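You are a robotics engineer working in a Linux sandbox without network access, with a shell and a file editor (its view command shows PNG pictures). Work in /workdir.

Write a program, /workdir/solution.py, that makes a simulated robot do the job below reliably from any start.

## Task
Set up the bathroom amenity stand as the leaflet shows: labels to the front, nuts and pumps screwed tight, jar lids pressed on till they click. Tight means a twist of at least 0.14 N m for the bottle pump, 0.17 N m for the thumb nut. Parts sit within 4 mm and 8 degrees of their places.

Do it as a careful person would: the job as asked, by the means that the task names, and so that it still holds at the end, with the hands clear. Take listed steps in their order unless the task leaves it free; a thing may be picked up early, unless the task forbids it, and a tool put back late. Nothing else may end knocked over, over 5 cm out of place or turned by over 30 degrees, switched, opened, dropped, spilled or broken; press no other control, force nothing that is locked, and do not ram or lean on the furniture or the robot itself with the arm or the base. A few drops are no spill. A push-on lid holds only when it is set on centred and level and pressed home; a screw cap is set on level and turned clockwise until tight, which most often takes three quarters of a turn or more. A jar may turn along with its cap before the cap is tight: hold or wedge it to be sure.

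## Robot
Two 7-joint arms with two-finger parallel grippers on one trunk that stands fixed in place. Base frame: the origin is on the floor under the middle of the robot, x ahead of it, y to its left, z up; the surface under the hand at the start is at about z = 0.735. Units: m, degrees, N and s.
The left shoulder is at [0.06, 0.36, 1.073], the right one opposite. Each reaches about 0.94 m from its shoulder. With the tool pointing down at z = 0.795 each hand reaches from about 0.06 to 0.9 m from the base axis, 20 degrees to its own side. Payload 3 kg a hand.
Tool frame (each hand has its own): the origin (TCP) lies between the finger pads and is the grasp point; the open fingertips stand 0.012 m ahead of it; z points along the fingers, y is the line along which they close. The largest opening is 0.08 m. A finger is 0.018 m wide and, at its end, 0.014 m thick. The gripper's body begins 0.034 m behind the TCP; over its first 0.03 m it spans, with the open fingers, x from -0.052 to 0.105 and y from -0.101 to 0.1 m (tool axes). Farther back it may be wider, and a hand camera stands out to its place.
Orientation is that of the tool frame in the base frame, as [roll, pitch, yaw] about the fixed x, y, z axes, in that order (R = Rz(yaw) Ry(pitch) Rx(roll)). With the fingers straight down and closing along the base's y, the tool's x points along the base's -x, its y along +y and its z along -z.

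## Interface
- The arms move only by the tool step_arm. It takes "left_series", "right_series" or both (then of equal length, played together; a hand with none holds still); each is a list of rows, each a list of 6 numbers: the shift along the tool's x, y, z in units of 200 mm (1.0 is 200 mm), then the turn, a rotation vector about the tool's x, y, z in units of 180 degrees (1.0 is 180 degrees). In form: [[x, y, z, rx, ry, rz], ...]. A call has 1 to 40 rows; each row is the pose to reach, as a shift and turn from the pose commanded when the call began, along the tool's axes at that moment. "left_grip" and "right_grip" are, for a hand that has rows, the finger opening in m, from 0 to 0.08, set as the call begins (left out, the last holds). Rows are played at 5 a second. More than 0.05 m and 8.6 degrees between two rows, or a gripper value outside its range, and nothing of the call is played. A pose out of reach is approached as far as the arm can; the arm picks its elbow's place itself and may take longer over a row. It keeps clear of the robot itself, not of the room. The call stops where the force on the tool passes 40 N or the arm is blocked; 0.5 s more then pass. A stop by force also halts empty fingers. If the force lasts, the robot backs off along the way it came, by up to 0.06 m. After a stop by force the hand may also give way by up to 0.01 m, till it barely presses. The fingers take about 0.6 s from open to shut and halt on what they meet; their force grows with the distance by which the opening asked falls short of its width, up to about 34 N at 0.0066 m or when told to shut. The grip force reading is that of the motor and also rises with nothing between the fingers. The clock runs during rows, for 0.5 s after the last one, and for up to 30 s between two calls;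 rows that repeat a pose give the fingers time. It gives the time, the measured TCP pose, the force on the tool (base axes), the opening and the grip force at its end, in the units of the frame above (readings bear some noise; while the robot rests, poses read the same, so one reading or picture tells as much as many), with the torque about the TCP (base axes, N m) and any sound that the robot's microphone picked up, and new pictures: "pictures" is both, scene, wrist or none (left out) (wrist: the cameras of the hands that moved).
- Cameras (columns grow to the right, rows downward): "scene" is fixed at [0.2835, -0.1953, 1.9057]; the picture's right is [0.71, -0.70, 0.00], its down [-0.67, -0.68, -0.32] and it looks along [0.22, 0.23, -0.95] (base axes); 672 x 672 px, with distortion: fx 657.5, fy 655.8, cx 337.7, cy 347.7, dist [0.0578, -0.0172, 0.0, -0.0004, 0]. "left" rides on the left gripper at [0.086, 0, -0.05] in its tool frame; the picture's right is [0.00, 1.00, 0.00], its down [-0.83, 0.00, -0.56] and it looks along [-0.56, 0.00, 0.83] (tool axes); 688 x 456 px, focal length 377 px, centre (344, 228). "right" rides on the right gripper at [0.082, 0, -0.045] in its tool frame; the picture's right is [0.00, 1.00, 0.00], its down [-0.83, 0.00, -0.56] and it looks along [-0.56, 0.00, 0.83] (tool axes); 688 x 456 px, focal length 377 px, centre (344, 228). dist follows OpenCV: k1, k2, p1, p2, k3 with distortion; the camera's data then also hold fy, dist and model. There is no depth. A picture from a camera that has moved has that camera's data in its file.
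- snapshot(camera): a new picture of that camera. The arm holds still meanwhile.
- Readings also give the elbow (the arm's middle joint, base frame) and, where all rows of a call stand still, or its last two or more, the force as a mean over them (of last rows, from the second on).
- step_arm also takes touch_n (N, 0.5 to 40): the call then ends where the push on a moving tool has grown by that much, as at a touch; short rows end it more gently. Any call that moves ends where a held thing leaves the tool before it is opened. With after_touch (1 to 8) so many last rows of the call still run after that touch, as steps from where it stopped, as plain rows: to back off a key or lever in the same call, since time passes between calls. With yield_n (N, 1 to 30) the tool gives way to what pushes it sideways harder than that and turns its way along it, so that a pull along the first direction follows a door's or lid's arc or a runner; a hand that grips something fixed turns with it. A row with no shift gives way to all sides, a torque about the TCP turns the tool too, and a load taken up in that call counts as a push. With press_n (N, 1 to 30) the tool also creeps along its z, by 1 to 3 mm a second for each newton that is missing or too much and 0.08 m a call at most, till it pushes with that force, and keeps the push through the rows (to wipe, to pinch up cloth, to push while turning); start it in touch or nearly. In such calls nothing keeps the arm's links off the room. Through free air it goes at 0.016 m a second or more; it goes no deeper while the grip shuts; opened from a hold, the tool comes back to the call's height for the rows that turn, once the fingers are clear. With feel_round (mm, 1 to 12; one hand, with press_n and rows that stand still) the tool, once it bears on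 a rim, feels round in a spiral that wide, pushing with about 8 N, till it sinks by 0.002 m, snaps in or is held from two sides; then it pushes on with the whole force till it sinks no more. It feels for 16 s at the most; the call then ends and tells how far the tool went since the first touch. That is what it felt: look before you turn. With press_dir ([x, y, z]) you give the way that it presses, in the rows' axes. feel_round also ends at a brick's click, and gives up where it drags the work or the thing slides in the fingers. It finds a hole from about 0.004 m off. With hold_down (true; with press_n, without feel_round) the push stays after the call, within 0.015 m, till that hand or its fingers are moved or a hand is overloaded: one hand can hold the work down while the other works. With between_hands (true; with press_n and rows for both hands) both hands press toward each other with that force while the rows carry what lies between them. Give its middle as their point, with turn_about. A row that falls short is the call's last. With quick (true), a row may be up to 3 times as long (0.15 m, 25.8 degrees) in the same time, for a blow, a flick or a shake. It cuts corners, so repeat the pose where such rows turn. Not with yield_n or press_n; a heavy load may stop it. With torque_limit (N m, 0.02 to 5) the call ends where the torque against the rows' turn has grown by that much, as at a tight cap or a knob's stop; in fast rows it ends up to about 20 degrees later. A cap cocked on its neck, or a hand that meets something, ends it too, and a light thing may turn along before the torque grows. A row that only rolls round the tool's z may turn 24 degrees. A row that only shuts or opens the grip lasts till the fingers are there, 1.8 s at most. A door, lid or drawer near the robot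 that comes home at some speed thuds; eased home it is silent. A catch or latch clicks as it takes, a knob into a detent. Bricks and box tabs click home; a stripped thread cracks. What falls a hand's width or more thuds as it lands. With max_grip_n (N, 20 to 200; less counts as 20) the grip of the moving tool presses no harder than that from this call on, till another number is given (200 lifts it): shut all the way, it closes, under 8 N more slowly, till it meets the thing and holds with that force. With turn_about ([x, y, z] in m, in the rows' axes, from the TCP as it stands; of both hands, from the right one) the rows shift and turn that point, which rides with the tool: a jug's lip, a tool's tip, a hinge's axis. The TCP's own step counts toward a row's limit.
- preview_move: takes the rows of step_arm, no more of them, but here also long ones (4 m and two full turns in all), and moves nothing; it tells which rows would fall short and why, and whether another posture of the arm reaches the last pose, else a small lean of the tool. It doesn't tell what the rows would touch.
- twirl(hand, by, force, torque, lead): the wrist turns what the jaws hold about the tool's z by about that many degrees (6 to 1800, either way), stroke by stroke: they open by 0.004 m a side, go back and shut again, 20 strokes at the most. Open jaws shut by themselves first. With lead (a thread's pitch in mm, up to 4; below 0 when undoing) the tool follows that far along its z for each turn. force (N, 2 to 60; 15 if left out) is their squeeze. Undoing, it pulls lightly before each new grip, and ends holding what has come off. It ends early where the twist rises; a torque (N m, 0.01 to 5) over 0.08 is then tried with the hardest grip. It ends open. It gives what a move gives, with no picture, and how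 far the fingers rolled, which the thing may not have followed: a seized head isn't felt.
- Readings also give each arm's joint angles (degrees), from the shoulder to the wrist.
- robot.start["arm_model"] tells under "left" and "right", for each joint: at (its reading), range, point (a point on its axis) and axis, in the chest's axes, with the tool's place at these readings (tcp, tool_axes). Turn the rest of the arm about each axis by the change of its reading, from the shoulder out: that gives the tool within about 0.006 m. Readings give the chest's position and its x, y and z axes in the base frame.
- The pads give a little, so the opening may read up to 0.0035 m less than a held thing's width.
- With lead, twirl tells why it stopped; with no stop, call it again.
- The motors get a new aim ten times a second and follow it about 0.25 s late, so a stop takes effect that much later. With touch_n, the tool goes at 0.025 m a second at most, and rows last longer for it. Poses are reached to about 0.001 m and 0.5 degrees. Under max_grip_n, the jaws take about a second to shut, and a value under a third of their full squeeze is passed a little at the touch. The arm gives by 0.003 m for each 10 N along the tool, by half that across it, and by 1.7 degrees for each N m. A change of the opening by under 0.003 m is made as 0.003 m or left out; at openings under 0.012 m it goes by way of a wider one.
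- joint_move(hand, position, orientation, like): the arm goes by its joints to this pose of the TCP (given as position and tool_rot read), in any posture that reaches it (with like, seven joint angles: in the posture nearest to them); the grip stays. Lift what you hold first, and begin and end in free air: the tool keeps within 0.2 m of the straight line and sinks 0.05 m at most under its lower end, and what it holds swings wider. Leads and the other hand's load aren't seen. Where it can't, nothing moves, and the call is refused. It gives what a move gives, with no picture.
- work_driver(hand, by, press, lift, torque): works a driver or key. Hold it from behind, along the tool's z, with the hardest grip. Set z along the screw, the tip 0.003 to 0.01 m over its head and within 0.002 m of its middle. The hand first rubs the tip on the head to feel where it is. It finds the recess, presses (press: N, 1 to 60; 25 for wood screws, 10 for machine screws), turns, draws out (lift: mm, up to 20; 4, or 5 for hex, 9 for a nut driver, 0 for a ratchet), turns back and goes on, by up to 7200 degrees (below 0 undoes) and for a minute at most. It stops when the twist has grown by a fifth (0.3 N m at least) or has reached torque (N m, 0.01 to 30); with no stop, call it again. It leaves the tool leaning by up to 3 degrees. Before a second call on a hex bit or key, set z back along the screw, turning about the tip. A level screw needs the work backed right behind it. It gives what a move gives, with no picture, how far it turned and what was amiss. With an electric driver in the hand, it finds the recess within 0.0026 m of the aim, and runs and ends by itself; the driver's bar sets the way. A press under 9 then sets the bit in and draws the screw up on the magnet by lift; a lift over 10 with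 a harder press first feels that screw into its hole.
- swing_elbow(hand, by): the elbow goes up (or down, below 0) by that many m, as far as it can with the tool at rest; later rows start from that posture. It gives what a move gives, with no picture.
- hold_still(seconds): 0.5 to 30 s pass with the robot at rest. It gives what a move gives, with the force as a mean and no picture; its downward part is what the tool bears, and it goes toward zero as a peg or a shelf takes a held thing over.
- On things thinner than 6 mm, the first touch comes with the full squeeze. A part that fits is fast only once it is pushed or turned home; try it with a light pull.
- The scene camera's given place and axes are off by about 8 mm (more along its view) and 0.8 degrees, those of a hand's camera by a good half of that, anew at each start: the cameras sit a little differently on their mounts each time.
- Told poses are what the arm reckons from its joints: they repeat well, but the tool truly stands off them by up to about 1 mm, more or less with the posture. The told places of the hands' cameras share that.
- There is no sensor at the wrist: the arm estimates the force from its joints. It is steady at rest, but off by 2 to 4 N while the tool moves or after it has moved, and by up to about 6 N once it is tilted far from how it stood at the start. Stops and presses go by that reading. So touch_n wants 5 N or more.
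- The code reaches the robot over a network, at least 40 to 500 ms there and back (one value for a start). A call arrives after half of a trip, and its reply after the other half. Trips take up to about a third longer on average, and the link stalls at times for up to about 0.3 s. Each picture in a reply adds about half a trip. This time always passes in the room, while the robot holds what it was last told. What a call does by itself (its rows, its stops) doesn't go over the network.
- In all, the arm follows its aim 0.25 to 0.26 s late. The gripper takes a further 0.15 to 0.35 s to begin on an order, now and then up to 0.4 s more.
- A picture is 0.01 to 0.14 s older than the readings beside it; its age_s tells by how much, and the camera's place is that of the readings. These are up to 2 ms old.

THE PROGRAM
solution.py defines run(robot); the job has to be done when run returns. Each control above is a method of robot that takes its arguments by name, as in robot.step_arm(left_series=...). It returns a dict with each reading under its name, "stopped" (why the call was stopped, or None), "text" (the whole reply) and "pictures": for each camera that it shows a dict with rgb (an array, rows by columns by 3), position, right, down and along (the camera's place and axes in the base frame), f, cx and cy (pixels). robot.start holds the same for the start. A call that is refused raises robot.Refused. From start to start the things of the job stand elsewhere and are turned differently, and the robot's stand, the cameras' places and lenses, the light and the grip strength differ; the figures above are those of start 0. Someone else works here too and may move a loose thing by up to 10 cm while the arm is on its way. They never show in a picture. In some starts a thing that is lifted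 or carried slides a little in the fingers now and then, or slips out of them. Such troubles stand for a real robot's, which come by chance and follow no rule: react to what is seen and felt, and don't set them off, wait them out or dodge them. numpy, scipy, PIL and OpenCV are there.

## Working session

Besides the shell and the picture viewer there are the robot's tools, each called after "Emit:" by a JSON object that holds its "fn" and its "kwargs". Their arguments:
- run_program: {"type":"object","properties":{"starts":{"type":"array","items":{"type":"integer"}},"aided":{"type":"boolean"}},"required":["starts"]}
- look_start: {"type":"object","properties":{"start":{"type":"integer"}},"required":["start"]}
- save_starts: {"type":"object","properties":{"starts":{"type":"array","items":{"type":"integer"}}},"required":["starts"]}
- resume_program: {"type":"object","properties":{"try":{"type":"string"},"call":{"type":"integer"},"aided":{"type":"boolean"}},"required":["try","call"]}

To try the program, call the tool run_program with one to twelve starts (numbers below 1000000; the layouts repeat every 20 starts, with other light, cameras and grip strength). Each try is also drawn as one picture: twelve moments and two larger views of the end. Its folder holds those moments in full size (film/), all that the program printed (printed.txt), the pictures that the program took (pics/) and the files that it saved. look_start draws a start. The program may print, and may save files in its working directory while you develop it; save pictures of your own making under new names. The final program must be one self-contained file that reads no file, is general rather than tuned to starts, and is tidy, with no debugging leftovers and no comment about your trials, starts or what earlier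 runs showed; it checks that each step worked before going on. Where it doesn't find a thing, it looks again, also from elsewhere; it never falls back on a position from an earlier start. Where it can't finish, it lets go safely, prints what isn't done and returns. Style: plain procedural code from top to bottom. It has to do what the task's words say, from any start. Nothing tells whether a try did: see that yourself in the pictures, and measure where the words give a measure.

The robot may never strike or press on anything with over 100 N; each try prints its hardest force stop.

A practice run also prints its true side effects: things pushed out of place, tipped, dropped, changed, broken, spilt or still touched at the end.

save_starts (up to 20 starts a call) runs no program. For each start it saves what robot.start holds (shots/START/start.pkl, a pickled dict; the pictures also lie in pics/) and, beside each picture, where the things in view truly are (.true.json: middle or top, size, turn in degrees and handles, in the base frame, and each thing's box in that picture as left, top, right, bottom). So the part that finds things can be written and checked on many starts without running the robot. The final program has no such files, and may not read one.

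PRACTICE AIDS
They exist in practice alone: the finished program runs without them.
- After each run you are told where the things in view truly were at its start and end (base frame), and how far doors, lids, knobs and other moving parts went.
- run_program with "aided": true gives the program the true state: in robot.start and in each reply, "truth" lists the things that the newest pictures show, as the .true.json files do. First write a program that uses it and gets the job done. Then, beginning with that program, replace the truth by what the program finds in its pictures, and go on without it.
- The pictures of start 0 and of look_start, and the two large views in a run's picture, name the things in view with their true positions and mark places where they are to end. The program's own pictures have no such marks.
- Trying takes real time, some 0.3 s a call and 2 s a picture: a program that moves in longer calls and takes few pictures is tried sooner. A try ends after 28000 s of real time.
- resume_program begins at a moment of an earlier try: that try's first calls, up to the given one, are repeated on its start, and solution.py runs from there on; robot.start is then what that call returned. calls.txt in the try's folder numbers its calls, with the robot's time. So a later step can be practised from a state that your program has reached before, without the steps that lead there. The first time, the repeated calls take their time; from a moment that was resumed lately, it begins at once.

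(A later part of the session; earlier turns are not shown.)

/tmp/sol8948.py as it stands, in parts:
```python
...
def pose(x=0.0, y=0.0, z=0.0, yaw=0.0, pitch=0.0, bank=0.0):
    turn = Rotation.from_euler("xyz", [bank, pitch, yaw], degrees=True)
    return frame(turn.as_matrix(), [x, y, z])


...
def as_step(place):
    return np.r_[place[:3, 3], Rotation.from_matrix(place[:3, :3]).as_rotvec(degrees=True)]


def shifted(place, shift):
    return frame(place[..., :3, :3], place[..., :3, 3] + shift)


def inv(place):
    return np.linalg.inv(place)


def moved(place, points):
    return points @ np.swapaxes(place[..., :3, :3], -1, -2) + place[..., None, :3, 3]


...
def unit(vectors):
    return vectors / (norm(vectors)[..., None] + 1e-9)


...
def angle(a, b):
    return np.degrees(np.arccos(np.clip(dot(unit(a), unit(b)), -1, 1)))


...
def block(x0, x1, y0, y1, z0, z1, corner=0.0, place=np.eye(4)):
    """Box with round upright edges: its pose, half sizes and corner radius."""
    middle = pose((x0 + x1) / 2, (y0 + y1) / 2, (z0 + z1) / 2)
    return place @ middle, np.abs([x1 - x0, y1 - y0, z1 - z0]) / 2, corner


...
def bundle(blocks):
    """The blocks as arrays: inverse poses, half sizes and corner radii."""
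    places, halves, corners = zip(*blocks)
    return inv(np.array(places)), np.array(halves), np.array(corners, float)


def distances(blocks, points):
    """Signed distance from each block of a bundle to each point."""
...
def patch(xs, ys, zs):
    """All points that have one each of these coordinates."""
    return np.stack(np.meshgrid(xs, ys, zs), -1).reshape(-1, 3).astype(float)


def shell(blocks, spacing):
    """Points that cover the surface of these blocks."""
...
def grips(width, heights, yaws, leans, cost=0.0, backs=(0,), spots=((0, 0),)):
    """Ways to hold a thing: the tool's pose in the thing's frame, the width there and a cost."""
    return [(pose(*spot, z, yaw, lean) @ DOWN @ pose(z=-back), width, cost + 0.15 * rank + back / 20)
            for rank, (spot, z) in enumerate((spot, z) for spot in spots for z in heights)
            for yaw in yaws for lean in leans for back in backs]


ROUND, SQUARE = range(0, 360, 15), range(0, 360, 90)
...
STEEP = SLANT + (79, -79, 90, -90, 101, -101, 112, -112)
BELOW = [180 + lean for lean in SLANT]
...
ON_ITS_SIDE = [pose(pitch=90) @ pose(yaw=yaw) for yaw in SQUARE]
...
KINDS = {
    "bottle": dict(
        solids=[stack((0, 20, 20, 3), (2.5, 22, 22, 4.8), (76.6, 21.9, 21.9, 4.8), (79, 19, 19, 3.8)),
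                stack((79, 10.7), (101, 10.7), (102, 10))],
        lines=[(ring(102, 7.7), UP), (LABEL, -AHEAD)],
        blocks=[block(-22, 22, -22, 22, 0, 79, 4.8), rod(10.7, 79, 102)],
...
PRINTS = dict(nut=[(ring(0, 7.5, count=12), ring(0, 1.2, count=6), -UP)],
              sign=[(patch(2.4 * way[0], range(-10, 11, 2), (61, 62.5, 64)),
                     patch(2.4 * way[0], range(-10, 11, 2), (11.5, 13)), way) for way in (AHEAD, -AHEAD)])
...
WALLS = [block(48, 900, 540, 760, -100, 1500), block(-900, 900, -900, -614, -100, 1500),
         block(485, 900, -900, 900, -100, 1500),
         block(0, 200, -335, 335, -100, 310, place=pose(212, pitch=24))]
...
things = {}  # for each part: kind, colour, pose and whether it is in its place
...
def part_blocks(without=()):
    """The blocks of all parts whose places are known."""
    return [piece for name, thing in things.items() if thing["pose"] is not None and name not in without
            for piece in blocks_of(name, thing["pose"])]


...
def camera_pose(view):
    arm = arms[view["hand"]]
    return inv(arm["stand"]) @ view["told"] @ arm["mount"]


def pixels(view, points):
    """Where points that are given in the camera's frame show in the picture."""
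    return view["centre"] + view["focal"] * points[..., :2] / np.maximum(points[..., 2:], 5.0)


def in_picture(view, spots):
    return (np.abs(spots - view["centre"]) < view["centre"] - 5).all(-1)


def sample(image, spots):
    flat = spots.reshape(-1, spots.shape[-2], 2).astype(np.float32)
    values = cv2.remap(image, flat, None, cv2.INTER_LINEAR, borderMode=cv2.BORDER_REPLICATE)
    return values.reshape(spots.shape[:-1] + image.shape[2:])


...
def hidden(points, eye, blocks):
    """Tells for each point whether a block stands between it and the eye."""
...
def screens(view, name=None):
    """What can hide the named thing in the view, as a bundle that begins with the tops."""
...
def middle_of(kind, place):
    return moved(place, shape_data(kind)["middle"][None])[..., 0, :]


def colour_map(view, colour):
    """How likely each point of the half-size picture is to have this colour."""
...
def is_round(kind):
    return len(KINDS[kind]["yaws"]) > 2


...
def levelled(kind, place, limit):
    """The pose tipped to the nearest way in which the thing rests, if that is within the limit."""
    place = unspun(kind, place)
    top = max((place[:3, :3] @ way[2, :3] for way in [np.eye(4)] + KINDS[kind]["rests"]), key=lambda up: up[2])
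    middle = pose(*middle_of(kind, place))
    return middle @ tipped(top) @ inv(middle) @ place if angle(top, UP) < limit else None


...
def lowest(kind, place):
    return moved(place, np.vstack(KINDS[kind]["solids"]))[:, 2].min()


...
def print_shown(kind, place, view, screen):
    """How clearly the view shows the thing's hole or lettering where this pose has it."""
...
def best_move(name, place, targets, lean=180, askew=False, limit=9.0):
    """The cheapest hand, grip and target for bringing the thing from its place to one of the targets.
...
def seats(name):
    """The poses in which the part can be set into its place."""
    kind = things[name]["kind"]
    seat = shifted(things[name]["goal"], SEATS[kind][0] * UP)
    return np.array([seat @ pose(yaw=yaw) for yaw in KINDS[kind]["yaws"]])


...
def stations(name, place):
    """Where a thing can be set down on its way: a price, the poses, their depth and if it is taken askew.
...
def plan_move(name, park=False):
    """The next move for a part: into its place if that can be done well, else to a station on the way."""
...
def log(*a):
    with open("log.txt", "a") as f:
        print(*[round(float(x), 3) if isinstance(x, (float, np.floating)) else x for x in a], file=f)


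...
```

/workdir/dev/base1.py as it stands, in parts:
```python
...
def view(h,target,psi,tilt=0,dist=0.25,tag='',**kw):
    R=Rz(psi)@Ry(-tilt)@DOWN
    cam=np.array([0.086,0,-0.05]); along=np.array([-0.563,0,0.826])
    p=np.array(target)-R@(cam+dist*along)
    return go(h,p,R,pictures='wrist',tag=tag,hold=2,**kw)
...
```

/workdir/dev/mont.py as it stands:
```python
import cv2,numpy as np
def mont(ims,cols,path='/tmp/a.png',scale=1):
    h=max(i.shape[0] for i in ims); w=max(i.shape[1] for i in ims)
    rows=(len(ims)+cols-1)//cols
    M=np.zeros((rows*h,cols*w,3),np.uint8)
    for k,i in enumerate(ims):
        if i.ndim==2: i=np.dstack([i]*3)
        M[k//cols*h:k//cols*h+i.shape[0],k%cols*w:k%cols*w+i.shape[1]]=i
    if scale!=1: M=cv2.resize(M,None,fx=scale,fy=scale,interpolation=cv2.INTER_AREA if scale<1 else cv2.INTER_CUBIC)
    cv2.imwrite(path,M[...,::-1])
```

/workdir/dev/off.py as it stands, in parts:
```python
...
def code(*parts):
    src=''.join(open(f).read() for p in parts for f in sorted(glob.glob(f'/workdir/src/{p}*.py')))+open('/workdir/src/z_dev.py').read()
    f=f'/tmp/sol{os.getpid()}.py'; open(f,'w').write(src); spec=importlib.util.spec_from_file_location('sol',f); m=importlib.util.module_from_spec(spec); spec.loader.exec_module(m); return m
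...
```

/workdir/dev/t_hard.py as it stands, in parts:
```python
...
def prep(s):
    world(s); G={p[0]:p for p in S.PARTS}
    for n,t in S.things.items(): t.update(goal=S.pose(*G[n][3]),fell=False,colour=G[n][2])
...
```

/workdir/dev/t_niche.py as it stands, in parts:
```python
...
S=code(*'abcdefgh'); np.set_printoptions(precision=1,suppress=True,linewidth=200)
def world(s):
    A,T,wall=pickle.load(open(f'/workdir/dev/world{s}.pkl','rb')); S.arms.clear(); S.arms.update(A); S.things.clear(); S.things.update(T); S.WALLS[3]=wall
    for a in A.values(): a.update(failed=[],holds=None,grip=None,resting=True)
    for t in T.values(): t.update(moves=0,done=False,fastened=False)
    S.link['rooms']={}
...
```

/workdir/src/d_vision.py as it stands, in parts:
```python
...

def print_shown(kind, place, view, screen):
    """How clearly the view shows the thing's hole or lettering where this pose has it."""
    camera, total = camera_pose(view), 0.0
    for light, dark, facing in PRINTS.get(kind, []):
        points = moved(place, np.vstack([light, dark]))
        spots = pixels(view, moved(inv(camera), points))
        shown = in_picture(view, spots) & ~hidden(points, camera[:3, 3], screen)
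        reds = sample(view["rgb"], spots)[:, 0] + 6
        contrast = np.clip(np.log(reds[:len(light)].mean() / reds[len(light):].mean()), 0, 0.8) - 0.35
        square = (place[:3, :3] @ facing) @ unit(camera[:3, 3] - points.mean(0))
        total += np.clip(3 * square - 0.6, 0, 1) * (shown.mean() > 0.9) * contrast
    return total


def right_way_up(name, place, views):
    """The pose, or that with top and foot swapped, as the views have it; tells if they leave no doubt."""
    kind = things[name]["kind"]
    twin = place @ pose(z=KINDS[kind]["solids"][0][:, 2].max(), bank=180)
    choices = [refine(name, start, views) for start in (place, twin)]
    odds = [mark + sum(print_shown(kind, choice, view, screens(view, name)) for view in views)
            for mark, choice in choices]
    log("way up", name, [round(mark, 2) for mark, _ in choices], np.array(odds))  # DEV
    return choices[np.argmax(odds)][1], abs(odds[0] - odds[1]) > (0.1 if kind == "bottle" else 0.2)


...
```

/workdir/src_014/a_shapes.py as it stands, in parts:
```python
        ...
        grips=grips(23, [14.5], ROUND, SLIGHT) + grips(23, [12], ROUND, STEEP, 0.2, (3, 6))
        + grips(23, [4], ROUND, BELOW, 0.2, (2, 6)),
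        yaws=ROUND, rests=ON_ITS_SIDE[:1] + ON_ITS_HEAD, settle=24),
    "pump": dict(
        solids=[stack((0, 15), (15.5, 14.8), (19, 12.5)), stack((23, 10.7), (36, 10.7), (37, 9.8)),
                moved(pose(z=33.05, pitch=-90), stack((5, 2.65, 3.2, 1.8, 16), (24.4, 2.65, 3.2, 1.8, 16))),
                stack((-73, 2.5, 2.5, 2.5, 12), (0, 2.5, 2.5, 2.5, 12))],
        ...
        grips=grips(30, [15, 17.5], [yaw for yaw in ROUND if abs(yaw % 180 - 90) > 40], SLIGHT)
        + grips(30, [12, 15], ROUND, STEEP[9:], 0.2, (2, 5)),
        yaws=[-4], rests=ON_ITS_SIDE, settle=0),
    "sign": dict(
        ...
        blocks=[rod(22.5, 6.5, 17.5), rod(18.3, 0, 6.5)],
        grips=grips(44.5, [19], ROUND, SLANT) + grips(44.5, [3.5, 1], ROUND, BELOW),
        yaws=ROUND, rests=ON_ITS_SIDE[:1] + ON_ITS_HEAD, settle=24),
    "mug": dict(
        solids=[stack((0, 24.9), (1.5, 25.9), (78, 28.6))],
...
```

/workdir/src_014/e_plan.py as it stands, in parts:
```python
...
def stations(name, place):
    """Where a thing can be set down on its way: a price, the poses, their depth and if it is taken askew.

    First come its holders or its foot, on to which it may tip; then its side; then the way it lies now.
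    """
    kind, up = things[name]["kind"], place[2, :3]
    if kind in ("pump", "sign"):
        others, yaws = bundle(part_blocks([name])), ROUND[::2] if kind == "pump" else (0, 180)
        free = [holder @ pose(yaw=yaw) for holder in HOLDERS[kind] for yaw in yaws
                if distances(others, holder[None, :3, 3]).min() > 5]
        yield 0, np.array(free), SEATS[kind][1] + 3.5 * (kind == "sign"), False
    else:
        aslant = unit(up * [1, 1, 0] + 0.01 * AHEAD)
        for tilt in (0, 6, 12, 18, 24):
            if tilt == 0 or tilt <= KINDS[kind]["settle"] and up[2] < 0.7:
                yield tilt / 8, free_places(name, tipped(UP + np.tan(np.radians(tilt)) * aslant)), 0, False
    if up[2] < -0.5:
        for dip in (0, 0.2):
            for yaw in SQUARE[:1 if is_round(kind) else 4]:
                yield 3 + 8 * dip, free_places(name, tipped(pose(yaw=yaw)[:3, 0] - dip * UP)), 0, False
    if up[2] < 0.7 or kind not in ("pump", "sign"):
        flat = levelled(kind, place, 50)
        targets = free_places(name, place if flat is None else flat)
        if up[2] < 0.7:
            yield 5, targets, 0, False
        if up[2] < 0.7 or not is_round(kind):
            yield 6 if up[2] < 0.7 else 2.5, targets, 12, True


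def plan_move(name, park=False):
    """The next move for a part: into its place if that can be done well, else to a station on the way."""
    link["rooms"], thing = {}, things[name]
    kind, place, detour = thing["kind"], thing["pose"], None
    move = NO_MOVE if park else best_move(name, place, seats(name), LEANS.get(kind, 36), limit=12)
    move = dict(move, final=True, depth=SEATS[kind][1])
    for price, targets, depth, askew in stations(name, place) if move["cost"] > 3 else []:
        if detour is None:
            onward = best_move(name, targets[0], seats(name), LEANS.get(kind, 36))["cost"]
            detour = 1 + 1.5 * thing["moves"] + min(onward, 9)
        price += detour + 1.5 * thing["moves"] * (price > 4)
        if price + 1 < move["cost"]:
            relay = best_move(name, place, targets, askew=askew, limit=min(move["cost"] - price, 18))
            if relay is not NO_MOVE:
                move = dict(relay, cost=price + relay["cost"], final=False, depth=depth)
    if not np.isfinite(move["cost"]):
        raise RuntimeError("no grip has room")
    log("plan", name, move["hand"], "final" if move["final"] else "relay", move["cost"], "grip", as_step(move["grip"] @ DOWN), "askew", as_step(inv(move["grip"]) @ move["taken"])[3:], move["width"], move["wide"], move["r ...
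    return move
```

View /tmp/a.png

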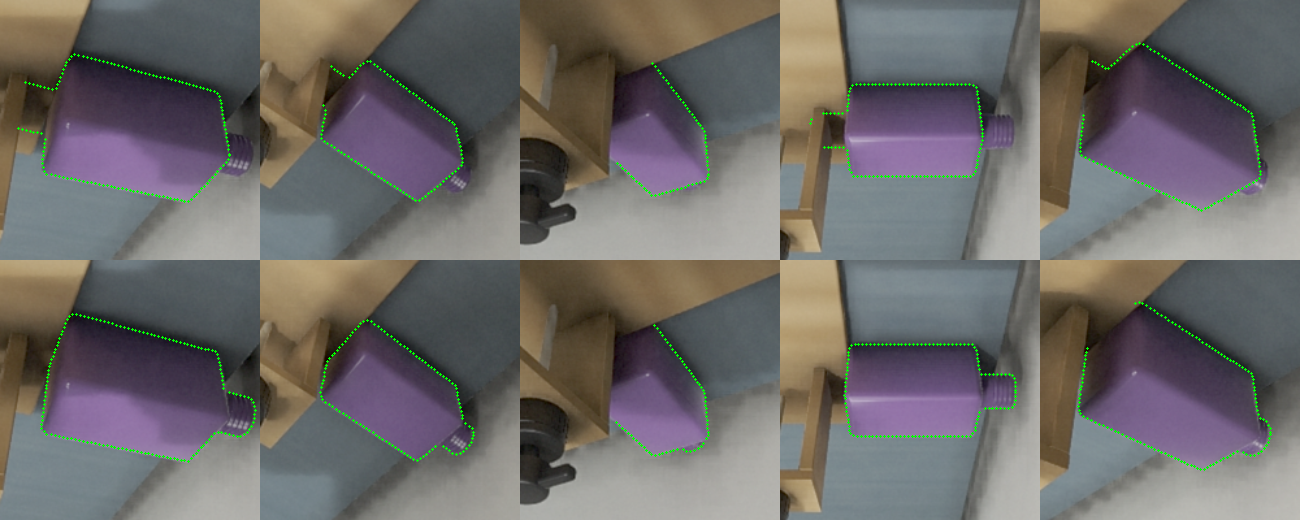

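```bash
cd /workdir/dev; export OMP_NUM_THREADS=1; cat > /tmp/e7.py <<'EOF'
import sys; sys.path.insert(0,'/workdir/dev'); from ed import *
fn('d','print_shown','''
def ends_shown(name, place, view):
    """How clearly the view shows the thing's neck, hole or lettering where this pose has it."""
    kind, camera, total = things[name]["kind"], camera_pose(view), 0.0

    def visible(points):
        spots = pixels(view, moved(inv(camera), points))
        return spots, in_picture(view, spots) & ~hidden(points, camera[:3, 3], screens(view, name))

    if kind == "bottle":
        spots, shown = visible(moved(place, patch((-4, 4), (-4, 4), (88, 93, 98))))
        return 0.5 * np.mean(shown * (sample(colour_map(view, things[name]["colour"]), spots / 2) - 0.3))
    for light, dark, facing in PRINTS.get(kind, []):
        points = moved(place, np.vstack([light, dark]))
        spots, shown = visible(points)
        reds = sample(view["rgb"], spots)[:, 0] + 6
        contrast = np.clip(np.log(reds[:len(light)].mean() / reds[len(light):].mean()), 0, 0.8) - 0.35
        square = (place[:3, :3] @ facing) @ unit(camera[:3, 3] - points.mean(0))
        total += np.clip(3 * square - 0.6, 0, 1) * (shown.mean() > 0.9) * contrast
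    return total
''')
sub('d','''    odds = [mark + sum(print_shown(kind, choice, view, screens(view, name)) for view in views)
            for mark, choice in choices]
''','''    odds = [mark + sum(ends_shown(name, choice, view) for view in views) for mark, choice in choices]
''')
sub('d','(0.1 if kind == "bottle" else 0.2)','0.2')
EOF
python /tmp/e7.py;  (for r in 014_start148 014_start147 014_start150 013_start122; do python t_loc.py $r "bottle" 2>/dev/null| grep "array" | head -4; done) | sed 's/  */ /g; s/np.float64//g; s/\[(\[.*array//' | cut -c1-190; cat t_niche.py | head -30
```

```text
body lotion bottle [42, 43, 44, 45, 46] old 0.825 [131.6 509.4 22. 69.3 -69.3 69.3] new 0.83 False [131. 431.3 22. -69.3 -69.3 -69.3] ([0.54, 2.53]))] 0.9s
body lotion bottle [49, 50, 51, 52, 53] old 0.778 [-184.6 -64. 22. -47.9 -80.5 -47.9] new 0.78 True [-222.2 5.8 21.9 89.8 -53.3 89.8] ([0.28, 2.72]))] 1.0s
body lotion bottle [55, 56, 57] old 0.853 [-184.5 -64. 22.1 -47.9 -80.5 -47.9] new 0.85 True [-222. 5.9 22.1 89.7 -53.3 89.7] ([0.71, 1.97]))] 0.6s
body lotion bottle [59, 60] old 0.757 [-184.9 -63.9 22.3 -48. -80.4 -48. ] new 0.76 True [-222.1 6.1 22.2 89.6 -53.5 89.6] ([0.79, 1.57]))] 0.4s
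shampoo bottle [29, 30] old 0.816 [ 49.6 443.8 22.1 -89.5 -11.3 11.3] new 0.82 True [ 46.5 445.1 22.1 -89.5 -11.3 11.3] ([1.43, 0.67]))] 0.5s
shampoo bottle [33, 34] old 0.878 [-302.2 -16.2 22.2 -87.8 23.5 -23.5] new 0.88 True [-303.7 -15.8 22.2 -87.8 23.4 -23.4] ([1.51, 0.44]))] 0.4s
shampoo bottle [29, 30, 31] old 0.914 [ 9. 445.7 22.2 -102.8 -39.5 -102.8] new 0.92 True [ 10.3 445.7 22.2 -102.9 -39.4 -102.8] ([1.66, 0.39]))] 0.6s
shampoo bottle [34, 35, 36, 37] old 0.97 [-228. -80.3 21.8 90.7 -52.4 90.7] new 0.97 True [-227.3 -80. 21.8 90.7 -52.4 90.7] ([1.89, 0.18]))] 0.9s
shampoo bottle [39, 40, 41] old 0.903 [-228. -80.5 21.9 90.4 -52.6 90.4] new 0.91 True [-227.3 -80.2 21.9 90.4 -52.7 90.4] ([1.88, 0.65]))] 0.6s
body lotion bottle [41, 42] old 0.929 [168.2 431.2 22. -90. 0.2 -0.2] new 0.92 True [166.6 430.2 22. -90. 0.2 -0.2] ([1.58, 0.78]))] 0.5s
body lotion bottle [45, 46, 47, 48] old 0.963 [-186.7 234. 22.3 -29.1 -110.8 110.8] new 0.61 True [-188.7 233.5 22.3 -29.2 -110.7 110.7] ([2.32, 0.53]))] 0.8s
"""best achievable clearance for rolled grips and top drags on a lying bottle"""
from off import *
import time
S=code(*'abcdefgh'); np.set_printoptions(precision=1,suppress=True,linewidth=200)
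def world(s):
    A,T,wall=pickle.load(open(f'/workdir/dev/world{s}.pkl','rb')); S.arms.clear(); S.arms.update(A); S.things.clear(); S.things.update(T); S.WALLS[3]=wall
    for a in A.values(): a.update(failed=[],holds=None,grip=None,resting=True)
    for t in T.values(): t.update(moves=0,done=False,fastened=False)
    S.link['rooms']={}
def es(f,x0,lo,hi,rng,it=40,n=24):
    x,fx,s=x0,f(x0),0.15
    for _ in range(it):
        X=np.clip(x+rng.normal(size=(n,len(x)))*(hi-lo)*s*rng.random((n,1)),lo,hi); F=[f(y) for y in X]; i=np.argmax(F)
        if F[i]>fx: x,fx=X[i],F[i]
        else: s*=.75
    return fx,x
if __name__=='__main__':
  for s in map(int,sys.argv[1:]):
    world(s); name=[n for n,t in S.things.items() if t['kind']=='bottle' and t['pose'][2,2]<.5][0]; place=S.things[name]['pose']
    for n,t in S.things.items():
        if n==name: break
        t['pose']=t['goal']
    ax=place[:3,2]; yaw=np.degrees(np.arctan2(ax[1],ax[0])); F=S.pose(*place[:2,3],0,yaw)   # x along bottle
    blocks=S.obstacles('left',[name]); own=S.bundle(S.blocks_of(name,place)); rng=np.random.default_rng(0)
    tips=lambda w:S.hand_points(w)[0][:2*len(S.FINGER)]
    def drag(x):
        u,v,a,b,c,w=x; tool=F@S.nudge([0,0,0,b,c,0])@S.pose(yaw=a)@S.DOWN; P=S.moved(tool,tips(w)); low=P[P[:,2].argmin()]
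        return S.shifted(tool,S.moved(F,np.array([[u,v,44.]]))[0]-low),w
    def val(tool,w):
        arm=S.posture('left',tool); g=S.gaps('left',tool,S.hand_points(w),blocks)
```

```bash
cd /workdir/dev; export OMP_NUM_THREADS=1; cat > t_fall.py <<'EOF'
"""plans from sampled fallen poses: t_fall.py seed count kinds"""
from t_hard import *
def fallen(n,rng):
    t=S.things[n]; k=t['kind']; others=S.bundle(S.FIXTURES+S.WALLS[:3]+S.part_blocks([n])); skin=S.shell(S.KINDS[k]['blocks'],6)
    for _ in range(300):
        xy=t['pose'][:2,3]+(t['goal']-t['pose'])[:2,3]*rng.random()+rng.normal(size=2)*35
        ways=([] if k in('pump','sign') else [np.eye(4)])+(S.KINDS[k]['rests'] if k!='bar' else []); ways=ways[:1]+ways[1:2]+ways[-1:]
        p=S.pose(yaw=rng.uniform(0,360) if k!='bar' else rng.normal()*15)@ways[rng.integers(len(ways))]
        p=S.shifted(p,np.r_[xy,0]-S.middle_of(k,p)*[1,1,0]-S.lowest(k,p)*S.UP)
        z=max(m[2,3]+h[2] for m,h,c in S.TOPS if (abs(xy-m[:2,3])<h[:2]).all()); tag=f'z{z:.0f}'
        for x,y,a,b,c in S.POCKETS:
            blk=S.bundle([S.block(x-a,x+a,y-b,y+b,-99,200,c)])
            if S.distances(blk,np.r_[xy,30][None]).max()<0:
                for _ in range(30):
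                    q=S.shifted(p,np.r_[np.array([x,y])-xy+rng.normal(size=2)*5,0])
                    if S.distances(blk,S.moved(q,skin)).max()<0: p,z,tag=q,S.FLOOR,'pocket'; break
        p=S.shifted(p,z*S.UP); P=S.moved(p,skin)
        if S.distances(others,P).min()>1 and (tag=='pocket' or S.distances(S.bundle(S.TOPS),P).min()>-1): return p,tag
def trial(s,n,rng,verbose=False):
    prep(s); S.things['locking bar']['pose']=S.pose(-175,0,0)
    for m,t in S.things.items():
        if m==n: break
        t['pose']=t['goal']
    t=S.things[n]; p,tag=fallen(n,rng); t['pose']=p; out=[]; t0=time.time(); S.log=lambda *a:None
    for k in range(5):
        try: m=S.plan_move(n)
        except RuntimeError as e: out.append('FAIL'); break
        out.append(f"{m['cost']:.0f}"); q=m['target']
        if m['final']: break
        if t['kind'] not in('pump','sign') or q[2,2]<.7:
            r=S.levelled(t['kind'],q,30); q=q if r is None else r; q=S.shifted(q,-S.lowest(t['kind'],q)*S.UP)
        t['pose']=q; t['moves']+=1
    else: out.append('FAIL-loop')
    return f"{s} {n} {tag} {S.middle_of(t['kind'],p)[:2].round()} up{p[2,2]:.0f} {' '.join(out)} {time.time()-t0:.0f}s"
if __name__=='__main__':
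    seed,count=int(sys.argv[1]),int(sys.argv[2])
    for kind in sys.argv[3:]:
        R=[]
        for i in range(seed,seed+count):
            rng=np.random.default_rng(i); names=[p[0] for p in S.PARTS if p[1]==kind]
            R.append(f'#{i} '+trial([0,1,2,3,5,6,7,8,10,11,13,15,16,17,19][rng.integers(15)],names[rng.integers(len(names))],rng))
        print(kind,sum('FAIL' in r for r in R),'of',count,flush=True); [print('   ',r,flush=True) for r in R if 'FAIL' in r]
EOF
(timeout 560 python t_fall.py 0 12 nut pump sign bar bottle > /tmp/o1.txt 2>&1 &  timeout 560 python t_fall.py 0 12 lid jar mug dish soap > /tmp/o2.txt 2>&1; wait); cat /tmp/o1.txt /tmp/o2.txt
```

```text
nut 5 of 12
    #1 8 right thumb nut z27 [ 52. -99.] up-1 10 10 13 16 19 FAIL-loop 28s
    #2 16 left thumb nut z9 [-40. 203.] up-1 6 9 12 15 18 FAIL-loop 4s
    #6 7 right thumb nut z9 [-111.  233.] up-1 7 9 12 15 18 FAIL-loop 5s
    #7 19 right thumb nut z9 [ -9. 381.] up-1 6 9 12 15 18 FAIL-loop 4s
    #9 7 right thumb nut z9 [-85. 287.] up-1 7 9 12 15 18 FAIL-loop 4s
pump 4 of 12
    #0 16 shower gel pump z9 [108. 211.] up0 10 10 13 16 19 FAIL-loop 31s
    #1 8 shower gel pump z27 [-17.  47.] up0 15 10 13 16 19 FAIL-loop 59s
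    #5 13 body lotion pump z27 [  9. -51.] up0 FAIL 36s
    #7 19 shower gel pump z9 [113. 203.] up0 10 10 13 16 19 FAIL-loop 31s
lid 7 of 12
    #1 8 pink jar's lid pocket [ -48. -129.] up-1 12 10 12 15 18 FAIL-loop 42s
    #2 16 blue jar's lid z9 [ -71. -254.] up-1 7 10 13 16 19 FAIL-loop 15s
    #6 7 pink jar's lid z0 [-145. -183.] up-1 6 9 12 15 18 FAIL-loop 7s
    #7 19 pink jar's lid pocket [ -45. -125.] up1 FAIL 2s
    #8 13 blue jar's lid pocket [ -41. -132.] up0 10 12 15 18 13 FAIL-loop 102s
    #9 7 pink jar's lid z9 [-115. -166.] up-1 6 9 12 15 18 FAIL-loop 7s
    #10 15 pink jar's lid pocket [ -49. -136.] up1 FAIL 1s
jar 0 of 12
```

```bash
cd /workdir/dev; export OMP_NUM_THREADS=1; cat > /tmp/n.py <<'EOF'
import sys; sys.path.insert(0,'/workdir/dev')
from t_fall import *
def opts(s,n,p):
    prep(s)
    for m,t in S.things.items():
        if m==n: break
        t['pose']=t['goal']
    t=S.things[n]; t['pose']=p=S.shifted(p,-S.lowest(t['kind'],p)*S.UP); print(n,S.as_step(p).round())
    for price,targets,depth,askew in S.stations(n,p):
        if askew: continue
        t0=time.time(); r=S.best_move(n,p,targets,limit=18)
        print('  ',price,len(targets),'tilt',S.angle(targets[0][:3,2],S.UP).round(),round(r['cost'],1),r is not S.NO_MOVE and (r['hand'],S.as_step(r['grip']@S.DOWN).round(),S.angle((p@r['grip'])[:3,2],-S.UP).round(),S.angle((r['target']@r['grip'])[:3,2],-S.UP).round()),f'{time.time()-t0:.0f}s')
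if __name__=='__main__':
    opts(16,'left thumb nut',S.pose(-175,60,0,0,180))
    opts(16,"blue jar's lid",S.pose(-175,60,0,0,180))
    opts(16,"blue jar's lid",S.pose(-175,60,0,0,90))
    opts(16,'left thumb nut',S.pose(-175,60,0,0,90))
    for y in (0,90,125): opts(16,'shower gel pump',S.pose(-175,60,0,0,90)@S.pose(yaw=y))
EOF
cp /tmp/n.py t_opts.py; python t_opts.py
```

```text
left thumb nut [-175.   60.   17.    0.  180.    0.]
   0.0 72 tilt 0.0 inf False 0s
   0.75 72 tilt 6.0 inf False 0s
   1.5 72 tilt 12.0 inf False 0s
   2.25 72 tilt 18.0 inf False 0s
   3.0 72 tilt 24.0 inf False 0s
   3 52 tilt 90.0 inf False 0s
   4.6 52 tilt 101.0 5.7 ('right', array([  3.,   0.,  -1.,   0., 154.,   0.]), np.float64(26.0), np.float64(53.0)) 0s
   5 72 tilt 180.0 0.3 ('right', array([ -0.,  -0.,   2., 156.,  90.,  -0.]), np.float64(0.0), np.float64(0.0)) 0s
blue jar's lid [-175.   60.   17.    0.  180.    0.]
   0.0 72 tilt 0.0 inf False 0s
   0.75 72 tilt 6.0 inf False 0s
   1.5 72 tilt 12.0 inf False 0s
   2.25 72 tilt 18.0 inf False 0s
   3.0 72 tilt 24.0 inf False 0s
   3 52 tilt 90.0 10.6 ('right', array([  0.,   0.,   1.,   0., 154.,   0.]), np.float64(26.0), np.float64(64.0)) 0s
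   4.6 52 tilt 101.0 4.7 ('right', array([   0.,    0.,    1., -160.,  -21.,  -66.]), np.float64(45.0), np.float64(36.0)) 0s
   5 72 tilt 180.0 0.0 ('right', array([  0.,   0.,   4., 156.,  90.,  -0.]), np.float64(0.0), np.float64(0.0)) 0s
blue jar's lid [-175.   60.   22.    0.   90.    0.]
   0.0 72 tilt 0.0 inf False 0s
   0.75 72 tilt 6.0 inf False 0s
   1.5 72 tilt 12.0 inf False 0s
   2.25 72 tilt 18.0 4.8 ('left', array([  0.,   0.,  19.,   0., -56.,   0.]), np.float64(34.0), np.float64(38.0)) 0s
   3.0 72 tilt 24.0 3.2 ('right', array([  0.,   0.,  19.,   0., -56.,   0.]), np.float64(34.0), np.float64(32.0)) 0s
   5 52 tilt 90.0 2.0 ('right', array([  0.,   0.,  19.,   0., -68.,   0.]), np.float64(22.0), np.float64(22.0)) 0s
left thumb nut [-175.   60.   12.    0.   90.    0.]
   0.0 72 tilt 0.0 inf False 0s
   0.75 72 tilt 6.0 inf False 0s
   1.5 72 tilt 12.0 inf False 0s
   2.25 72 tilt 18.0 8.6 ('left', array([ -5.,   0.,  15.,   0., -56.,   0.]), np.float64(34.0), np.float64(38.0)) 0s
   3.0 72 tilt 24.0 3.7 ('left', array([ -5.,   0.,  15.,   0., -56.,   0.]), np.float64(34.0), np.float64(32.0)) 0s
   5 52 tilt 90.0 0.4 ('right', array([  -3.,    0.,   12., -127.,    0.,  127.]), np.float64(0.0), np.float64(0.0)) 0s
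shower gel pump [-175.   60.   15.    0.   90.    0.]
   0 24 tilt 0.0 inf False 1s
   5 48 tilt 90.0 0.3 ('right', array([ -2.,   0.,  12.,   0., -90.,   0.]), np.float64(0.0), np.float64(0.0)) 0s
shower gel pump [-175.   60.   15.   69.   69.   69.]
   0 24 tilt 0.0 inf False 1s
   5 48 tilt 90.0 0.3 ('right', array([  0.,   2.,  12., -69.,  69.,  69.]), np.float64(0.0), np.float64(0.0)) 0s
shower gel pump [-175.   60.   17.   94.   49.   94.]
   0 24 tilt 0.0 8.8 ('left', array([   3.,    3.,   18.,  -65.,  -27., -122.]), np.float64(35.0), np.float64(56.0)) 2s
   5 48 tilt 90.0 8.1 ('right', array([  3.,   4.,  12., -47.,  81.,  47.]), np.float64(5.0), np.float64(30.0)) 3s
```

```bash
cd /workdir/dev; export OMP_NUM_THREADS=1; cat > /tmp/n.py <<'EOF'
import sys; sys.path.insert(0,'/workdir/dev')
from t_fall import *
for s in map(int,sys.argv[1:]):
  for y in (0,45,90,125,-125):
    n='shower gel pump'; prep(s)
    for m,t in S.things.items():
        if m==n: break
        t['pose']=t['goal']
    t=S.things[n]; p=S.pose(-175,160,15,180,90)@S.pose(yaw=y); t['pose']=p; t0=time.time()
    targets=list(S.stations(n,p))[1][1]; r=S.best_move(n,p,targets,limit=18); t['pose']=p=r['target']; o=[]
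    for T,lean in ((next(S.stations(n,p))[1],180),(S.seats(n),70)):
        r=S.best_move(n,p,T,lean,limit=18); o.append(r is not S.NO_MOVE and f"{r['cost']:.1f} {r['hand']} {S.angle((p@r['grip'])[:3,2],-S.UP):.0f}>{S.angle((r['target']@r['grip'])[:3,2],-S.UP):.0f}")
    print(s,y,p[:2,3].round(),p[:2,2].round(1),o,f'{time.time()-t0:.0f}s',flush=True)
EOF
python /tmp/n.py 16 > /tmp/o1.txt & python /tmp/n.py 8 > /tmp/o2.txt; wait; cat /tmp/o1.txt /tmp/o2.txt
```

```text
16 0 [-231.   56.] [-0.5 -0.9] ['6.4 left 45>45', '6.3 left 45>45'] 1sTraceback (most recent call last):
  File "/tmp/n.py", line 10, in <module>
    targets=list(S.stations(n,p))[1][1]; r=S.best_move(n,p,targets,limit=18); t['pose']=p=r['target']; o=[]
                                                                                          ~^^^^^^^^^^
KeyError: 'target'
Traceback (most recent call last):
  File "/tmp/n.py", line 10, in <module>
    targets=list(S.stations(n,p))[1][1]; r=S.best_move(n,p,targets,limit=18); t['pose']=p=r['target']; o=[]
                                                                                          ~^^^^^^^^^^
KeyError: 'target'
```

```bash
cd /workdir/dev; export OMP_NUM_THREADS=1; cat > /tmp/e8.py <<'EOF'
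import sys; sys.path.insert(0,'/workdir/dev'); from ed import *
sub('a','''yaws=[-4], rests=ON_ITS_SIDE, settle=0''','''yaws=[-4], rests=[ON_ITS_SIDE[0] @ pose(yaw=yaw) for yaw in ROUND[::2]], settle=0''')
sub('e','''        if up[2] < 0.7:
            yield 5, targets, 0, False
        if up[2] < 0.7 or not is_round(kind):
            yield 6 if up[2] < 0.7 else 2.5, targets, 12, True
''','''        again = 3 * things[name]["moves"] + 4 * (up[2] < -0.5)
        if up[2] < 0.7:
            yield 5 + again, targets, 0, False
        if up[2] < 0.7 or not is_round(kind):
            yield 6 + again if up[2] < 0.7 else 2.5, targets, 12, True
''')
sub('e','''        price += detour + 1.5 * thing["moves"] * (price > 4)
''','''        price += detour
''')
EOF
python /tmp/e8.py; sed -i 's/S.pose(-175,160,15,180,90)/S.pose(-215,0,15,180,90)/' /tmp/n.py;  python /tmp/n.py 16 > /tmp/o1.txt & python /tmp/n.py 8 > /tmp/o2.txt; wait; cat /tmp/o1.txt /tmp/o2.txt
```

```text
16 0 [-225.  -49.] [-0.9  0.5] [False, '5.9 right 45>45'] 2s
16 45 [-258.   40.] [ 1. -0.] ['6.4 left 45>45', '6.1 left 45>45'] 4s
16 90 [-225.  -49.] [-0.9  0.5] [False, False] 1s
16 125 [-225.   49.] [-0.9 -0.5] ['6.4 left 45>45', '7.5 left 45>45'] 1s
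16 -125 [-240.  -18.] [0. 1.] [False, '5.2 right 45>45'] 1s
8 0 [-220.   29.] [ 0.9 -0.5] ['6.4 left 45>45', '6.0 left 45>45'] 2s
8 45 [-214.    5.] [0.5 0.9] ['6.4 left 45>45', '6.2 left 45>45'] 3s
8 90 [-220.   29.] [ 0.9 -0.5] ['8.7 left 45>45', False] 2s
8 125 [-205.    3.] [0. 1.] [False, False] 1s
8 -125 [-205.    3.] [0. 1.] [False, '5.0 right 45>45'] 1s
```

```bash
cd /workdir/dev; export OMP_NUM_THREADS=1; cat > /tmp/e9.py <<'EOF'
import sys; sys.path.insert(0,'/workdir/dev'); from ed import *
sub('a','''        + grips(23, [4], ROUND, BELOW, 0.2, (2, 6)),
''','''        + grips(23, [4], ROUND, BELOW, 0.2, (2, 6))
        + grips(22.5, [24], ROUND, (0,), 2.0) + grips(23.5, [-7], ROUND, (180,), 2.0)
        + [(pose(0, 0, 8.5, yaw, 0, 90) @ grip, width, cost) for yaw in (90, 270)
           for grip, width, cost in grips(17, [12], (0, 180), (0,), 2.0)],
''')
sub('a','''grips(44.5, [3.5, 1], ROUND, BELOW),
''','''grips(44.5, [3.5, 1], ROUND, BELOW)
        + grips(44.5, [24.2], ROUND, (0,), 2.0) + grips(36.6, [-6.8], ROUND, (180,), 2.0),
''')
sub('a','''        + grips(30, [12, 15], ROUND, STEEP[9:], 0.2, (2, 5)),
''','''        + grips(30, [12, 15, 8], ROUND, STEEP[9:], 0.2, (2, 5)),
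''')
sub('e','''        again = 3 * things[name]["moves"] + 4 * (up[2] < -0.5)
''','''        again = 3 * things[name]["moves"] + 4 * (up[2] < -0.5)
        if things[name]["moves"] and kind in ("pump", "sign"):
            targets = targets[angle(targets[:, :3, 2], place[:3, 2]) > 50]
''')
EOF
python /tmp/e9.py; python - <<'EOF'
from off import *
S=code('a'); np.set_printoptions(precision=1,suppress=True)
for g,w,c in S.KINDS['nut']['grips'][-4:]: print(g[:3].T)
EOF
(timeout 420 python t_fall.py 0 7 bar sign bottle nut > /tmp/o1.txt 2>&1 &  timeout 420 python t_fall.py 0 7 soap dish mug > /tmp/o2.txt 2>&1; wait); cat /tmp/o1.txt /tmp/o2.txt
```

```text
[[-0.  -1.   0. ]
 [-0.   0.   1. ]
 [-1.   0.  -0. ]
 [12.  -0.   8.5]]
[[ 0.   1.  -0. ]
 [ 0.  -0.  -1. ]
 [-1.   0.  -0. ]
 [12.  -0.   8.5]]
[[  0.    1.    0. ]
 [  0.    0.    1. ]
 [  1.   -0.   -0. ]
 [-12.    0.    8.5]]
[[ -0.   -1.   -0. ]
 [ -0.    0.   -1. ]
 [  1.   -0.   -0. ]
 [-12.    0.    8.5]]
bar 2 of 7
    #2 16 locking bar z27 [-26.  58.] up1 FAIL 13s
    #3 16 locking bar z27 [-26.  48.] up1 FAIL 13s
sign 2 of 7
    #1 8 sign z27 [  15. -169.] up0 9 13 18 22 27 FAIL-loop 56s
    #6 7 sign z27 [  31. -178.] up0 10 13 17 22 26 FAIL-loop 32s
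bottle 0 of 7
nut 0 of 7
soap 0 of 7
dish 7 of 7
    #0 16 soap dish z27 [ -74. -102.] up0 FAIL 2s
    #1 8 soap dish z27 [ -39. -162.] up0 FAIL 2s
    #2 16 soap dish z27 [ -46. -133.] up0 FAIL 2s
    #3 16 soap dish z27 [ -63. -109.] up0 FAIL 2s
    #4 13 soap dish z27 [ -44. -108.] up0 FAIL 2s
    #5 13 soap dish z9 [-114.  -96.] up0 FAIL 3s
    #6 7 soap dish z0 [-190.   -5.] up0 FAIL 3s
mug 0 of 7
```

```bash
cd /workdir/dev; export OMP_NUM_THREADS=1; cat > /tmp/n.py <<'EOF'
import sys; sys.path.insert(0,'/workdir/dev')
from t_opts import *
def chain(s,n,p):
    prep(s)
    for m,t in S.things.items():
        if m==n: break
        t['pose']=t['goal']
    t=S.things[n]; t['pose']=p; t['moves']=1
    T=list(S.stations(n,p))[1][1]; seen=0
    for q in T[::max(1,len(T)//14)]:
        t['pose']=q; o=[]
        for TT,lean in ((next(S.stations(n,q))[1],180),(S.seats(n),70)):
            r=S.best_move(n,q,TT,lean,limit=25); o.append(r is not S.NO_MOVE and f"{r['cost']:.1f} {r['hand']} {S.angle((q@r['grip'])[:3,2],-S.UP):.0f}>{S.angle((r['target']@r['grip'])[:3,2],-S.UP):.0f}")
        print(s,q[:2,3].round(),q[:2,2].round(1),o,flush=True)
if sys.argv[1]=='s':
    chain(8,'sign',S.pose(-200,0,2.4,0,90)); chain(7,'sign',S.pose(-200,0,2.4,0,90))
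else:
    for p in (S.pose(-190,0,0,0,90),S.pose(-190,0,0,90,90),S.pose(-190,0,0,0,0,90),S.pose(-190,0,0,0,180)): opts(7,'soap dish',p)
EOF
python /tmp/n.py s > /tmp/o1.txt & python /tmp/n.py d > /tmp/o2.txt; wait; cat /tmp/o1.txt /tmp/o2.txt | sed 's/np.float64//g; s/  */ /g'
```

```text
8 [-298. 109.] [0.5 0.9] [False, False]
8 [-248. 159.] [-0.9 -0.5] [False, False]
8 [-262. 172.] [-0.5 -0.9] [False, False]
8 [-280. 177.] [-0. -1.] [False, False]
8 [-298. 172.] [ 0.5 -0.9] [False, False]
8 [-223. 349.] [0.5 0.9] [False, False]
8 [-187. 412.] [-0.5 -0.9] [False, False]
8 [-205. 417.] [-0. -1.] [False, False]
8 [-223. 412.] [ 0.5 -0.9] [False, False]
8 [-223. 309.] [0.5 0.9] [False, False]
8 [-187. 372.] [-0.5 -0.9] [False, False]
8 [-205. 377.] [-0. -1.] [False, False]
8 [-223. 372.] [ 0.5 -0.9] [False, False]
8 [-223. -11.] [0.5 0.9] [False, False]
8 [-205. -16.] [0. 1.] [False, False]
8 [-187. -11.] [-0.5 0.9] [False, False]
8 [-223. 52.] [ 0.5 -0.9] [False, False]
8 [-298. 69.] [0.5 0.9] [False, False]
8 [-280. 64.] [0. 1.] [False, False]
8 [-262. 69.] [-0.5 0.9] [False, False]
8 [-248. 82.] [-0.9 0.5] [False, False]
8 [-298. 132.] [ 0.5 -0.9] [False, False]
8 [-223. -51.] [0.5 0.9] [False, False]
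8 [-205. -56.] [0. 1.] [False, False]
8 [-187. -51.] [-0.5 0.9] [False, False]
8 [-223. 12.] [ 0.5 -0.9] [False, False]
7 [-258. -93.] [0.5 0.9] [False, '10.8 left 45>45']
7 [-222. -30.] [-0.5 -0.9] [False, '10.6 left 45>45']
7 [-258. -30.] [ 0.5 -0.9] [False, '10.6 left 45>45']
7 [-248. -43.] [-0.9 -0.5] [False, '9.7 left 45>45']
7 [-280. -25.] [-0. -1.] [False, False]
7 [-223. -93.] [0.5 0.9] [False, False]
7 [-187. -30.] [-0.5 -0.9] [False, '10.6 left 45>45']
7 [-223. -30.] [ 0.5 -0.9] [False, False]
7 [-205. -138.] [0. 1.] [False, False]
7 [-173. -120.] [-0.9 0.5] [False, False]
7 [-223. -173.] [0.5 0.9] [False, False]
7 [-187. -173.] [-0.5 0.9] [False, False]
7 [-223. -110.] [ 0.5 -0.9] [False, False]
7 [-240. -138.] [0. 1.] [False, False]
7 [-208. -120.] [-0.9 0.5] [False, False]
soap dish [-190. 0. 27. 0. 90. 0.]
 0.0 72 tilt 0.0 inf False 0s
 0.75 72 tilt 6.0 inf False 0s
 1.5 72 tilt 12.0 inf False 0s
 2.25 72 tilt 18.0 inf False 0s
 3.0 72 tilt 24.0 inf False 0s
 5 48 tilt 90.0 inf False 0s
soap dish [-190. 0. 27. -69. 69. 69.]
 0.0 72 tilt 0.0 inf False 0s
 0.75 72 tilt 6.0 inf False 0s
 1.5 72 tilt 12.0 inf False 0s
 2.25 72 tilt 18.0 inf False 0s
 3.0 72 tilt 24.0 inf False 0s
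 5 48 tilt 90.0 inf False 0s
soap dish [-190. 0. 38. 90. 0. 0.]
 0.0 72 tilt 0.0 4.8 ('right', array([ 0., 0., 24., -44., 44., 82.]), (34.0), (56.0)) 0s
 0.75 72 tilt 6.0 4.4 ('right', array([ 0., 0., 24., -44., 44., 82.]), (34.0), (50.0)) 0s
 1.5 72 tilt 12.0 4.0 ('right', array([ 0., 0., 24., -44., 44., 82.]), (34.0), (44.0)) 0s
 2.25 72 tilt 18.0 3.6 ('right', array([ 0., 0., 24., -44., 44., 82.]), (34.0), (38.0)) 0s
 3.0 72 tilt 24.0 3.2 ('right', array([ 0., 0., 24., -44., 44., 82.]), (34.0), (32.0)) 0s
 5 48 tilt 90.0 3.4 ('right', array([ 0., 0., 24., -44., 44., 82.]), (34.0), (34.0)) 4s
soap dish [-190. 0. 24. 0. 180. 0.]
 0.0 72 tilt 0.0 inf False 0s
 0.75 72 tilt 6.0 inf False 0s
 1.5 72 tilt 12.0 inf False 0s
 2.25 72 tilt 18.0 inf False 0s
 3.0 72 tilt 24.0 inf False 0s
 3 48 tilt 90.0 inf False 0s
 3 48 tilt 90.0 5.0 ('left', array([ 0., 0., 6., -113., 113., 26.]), (26.0), (64.0)) 0s
 3 48 tilt 90.0 inf False 0s
 3 48 tilt 90.0 4.9 ('left', array([ 0., 0., 0., 93., -93., 50.]), (56.0), (34.0)) 0s
 4.6 48 tilt 101.0 inf False 0s
 4.6 48 tilt 101.0 4.2 ('left', array([ 0., 0., 6., -113., 113., 26.]), (26.0), (53.0)) 0s
 4.6 48 tilt 101.0 inf False 0s
 4.6 48 tilt 101.0 4.0 ('left', array([ 0., 0., 6., 108., -108., 33.]), (34.0), (45.0)) 0s
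 9 72 tilt 180.0 0.0 ('right', array([ 0., 0., 6., 127., 127., -0.]), (0.0), (0.0)) 0s
```

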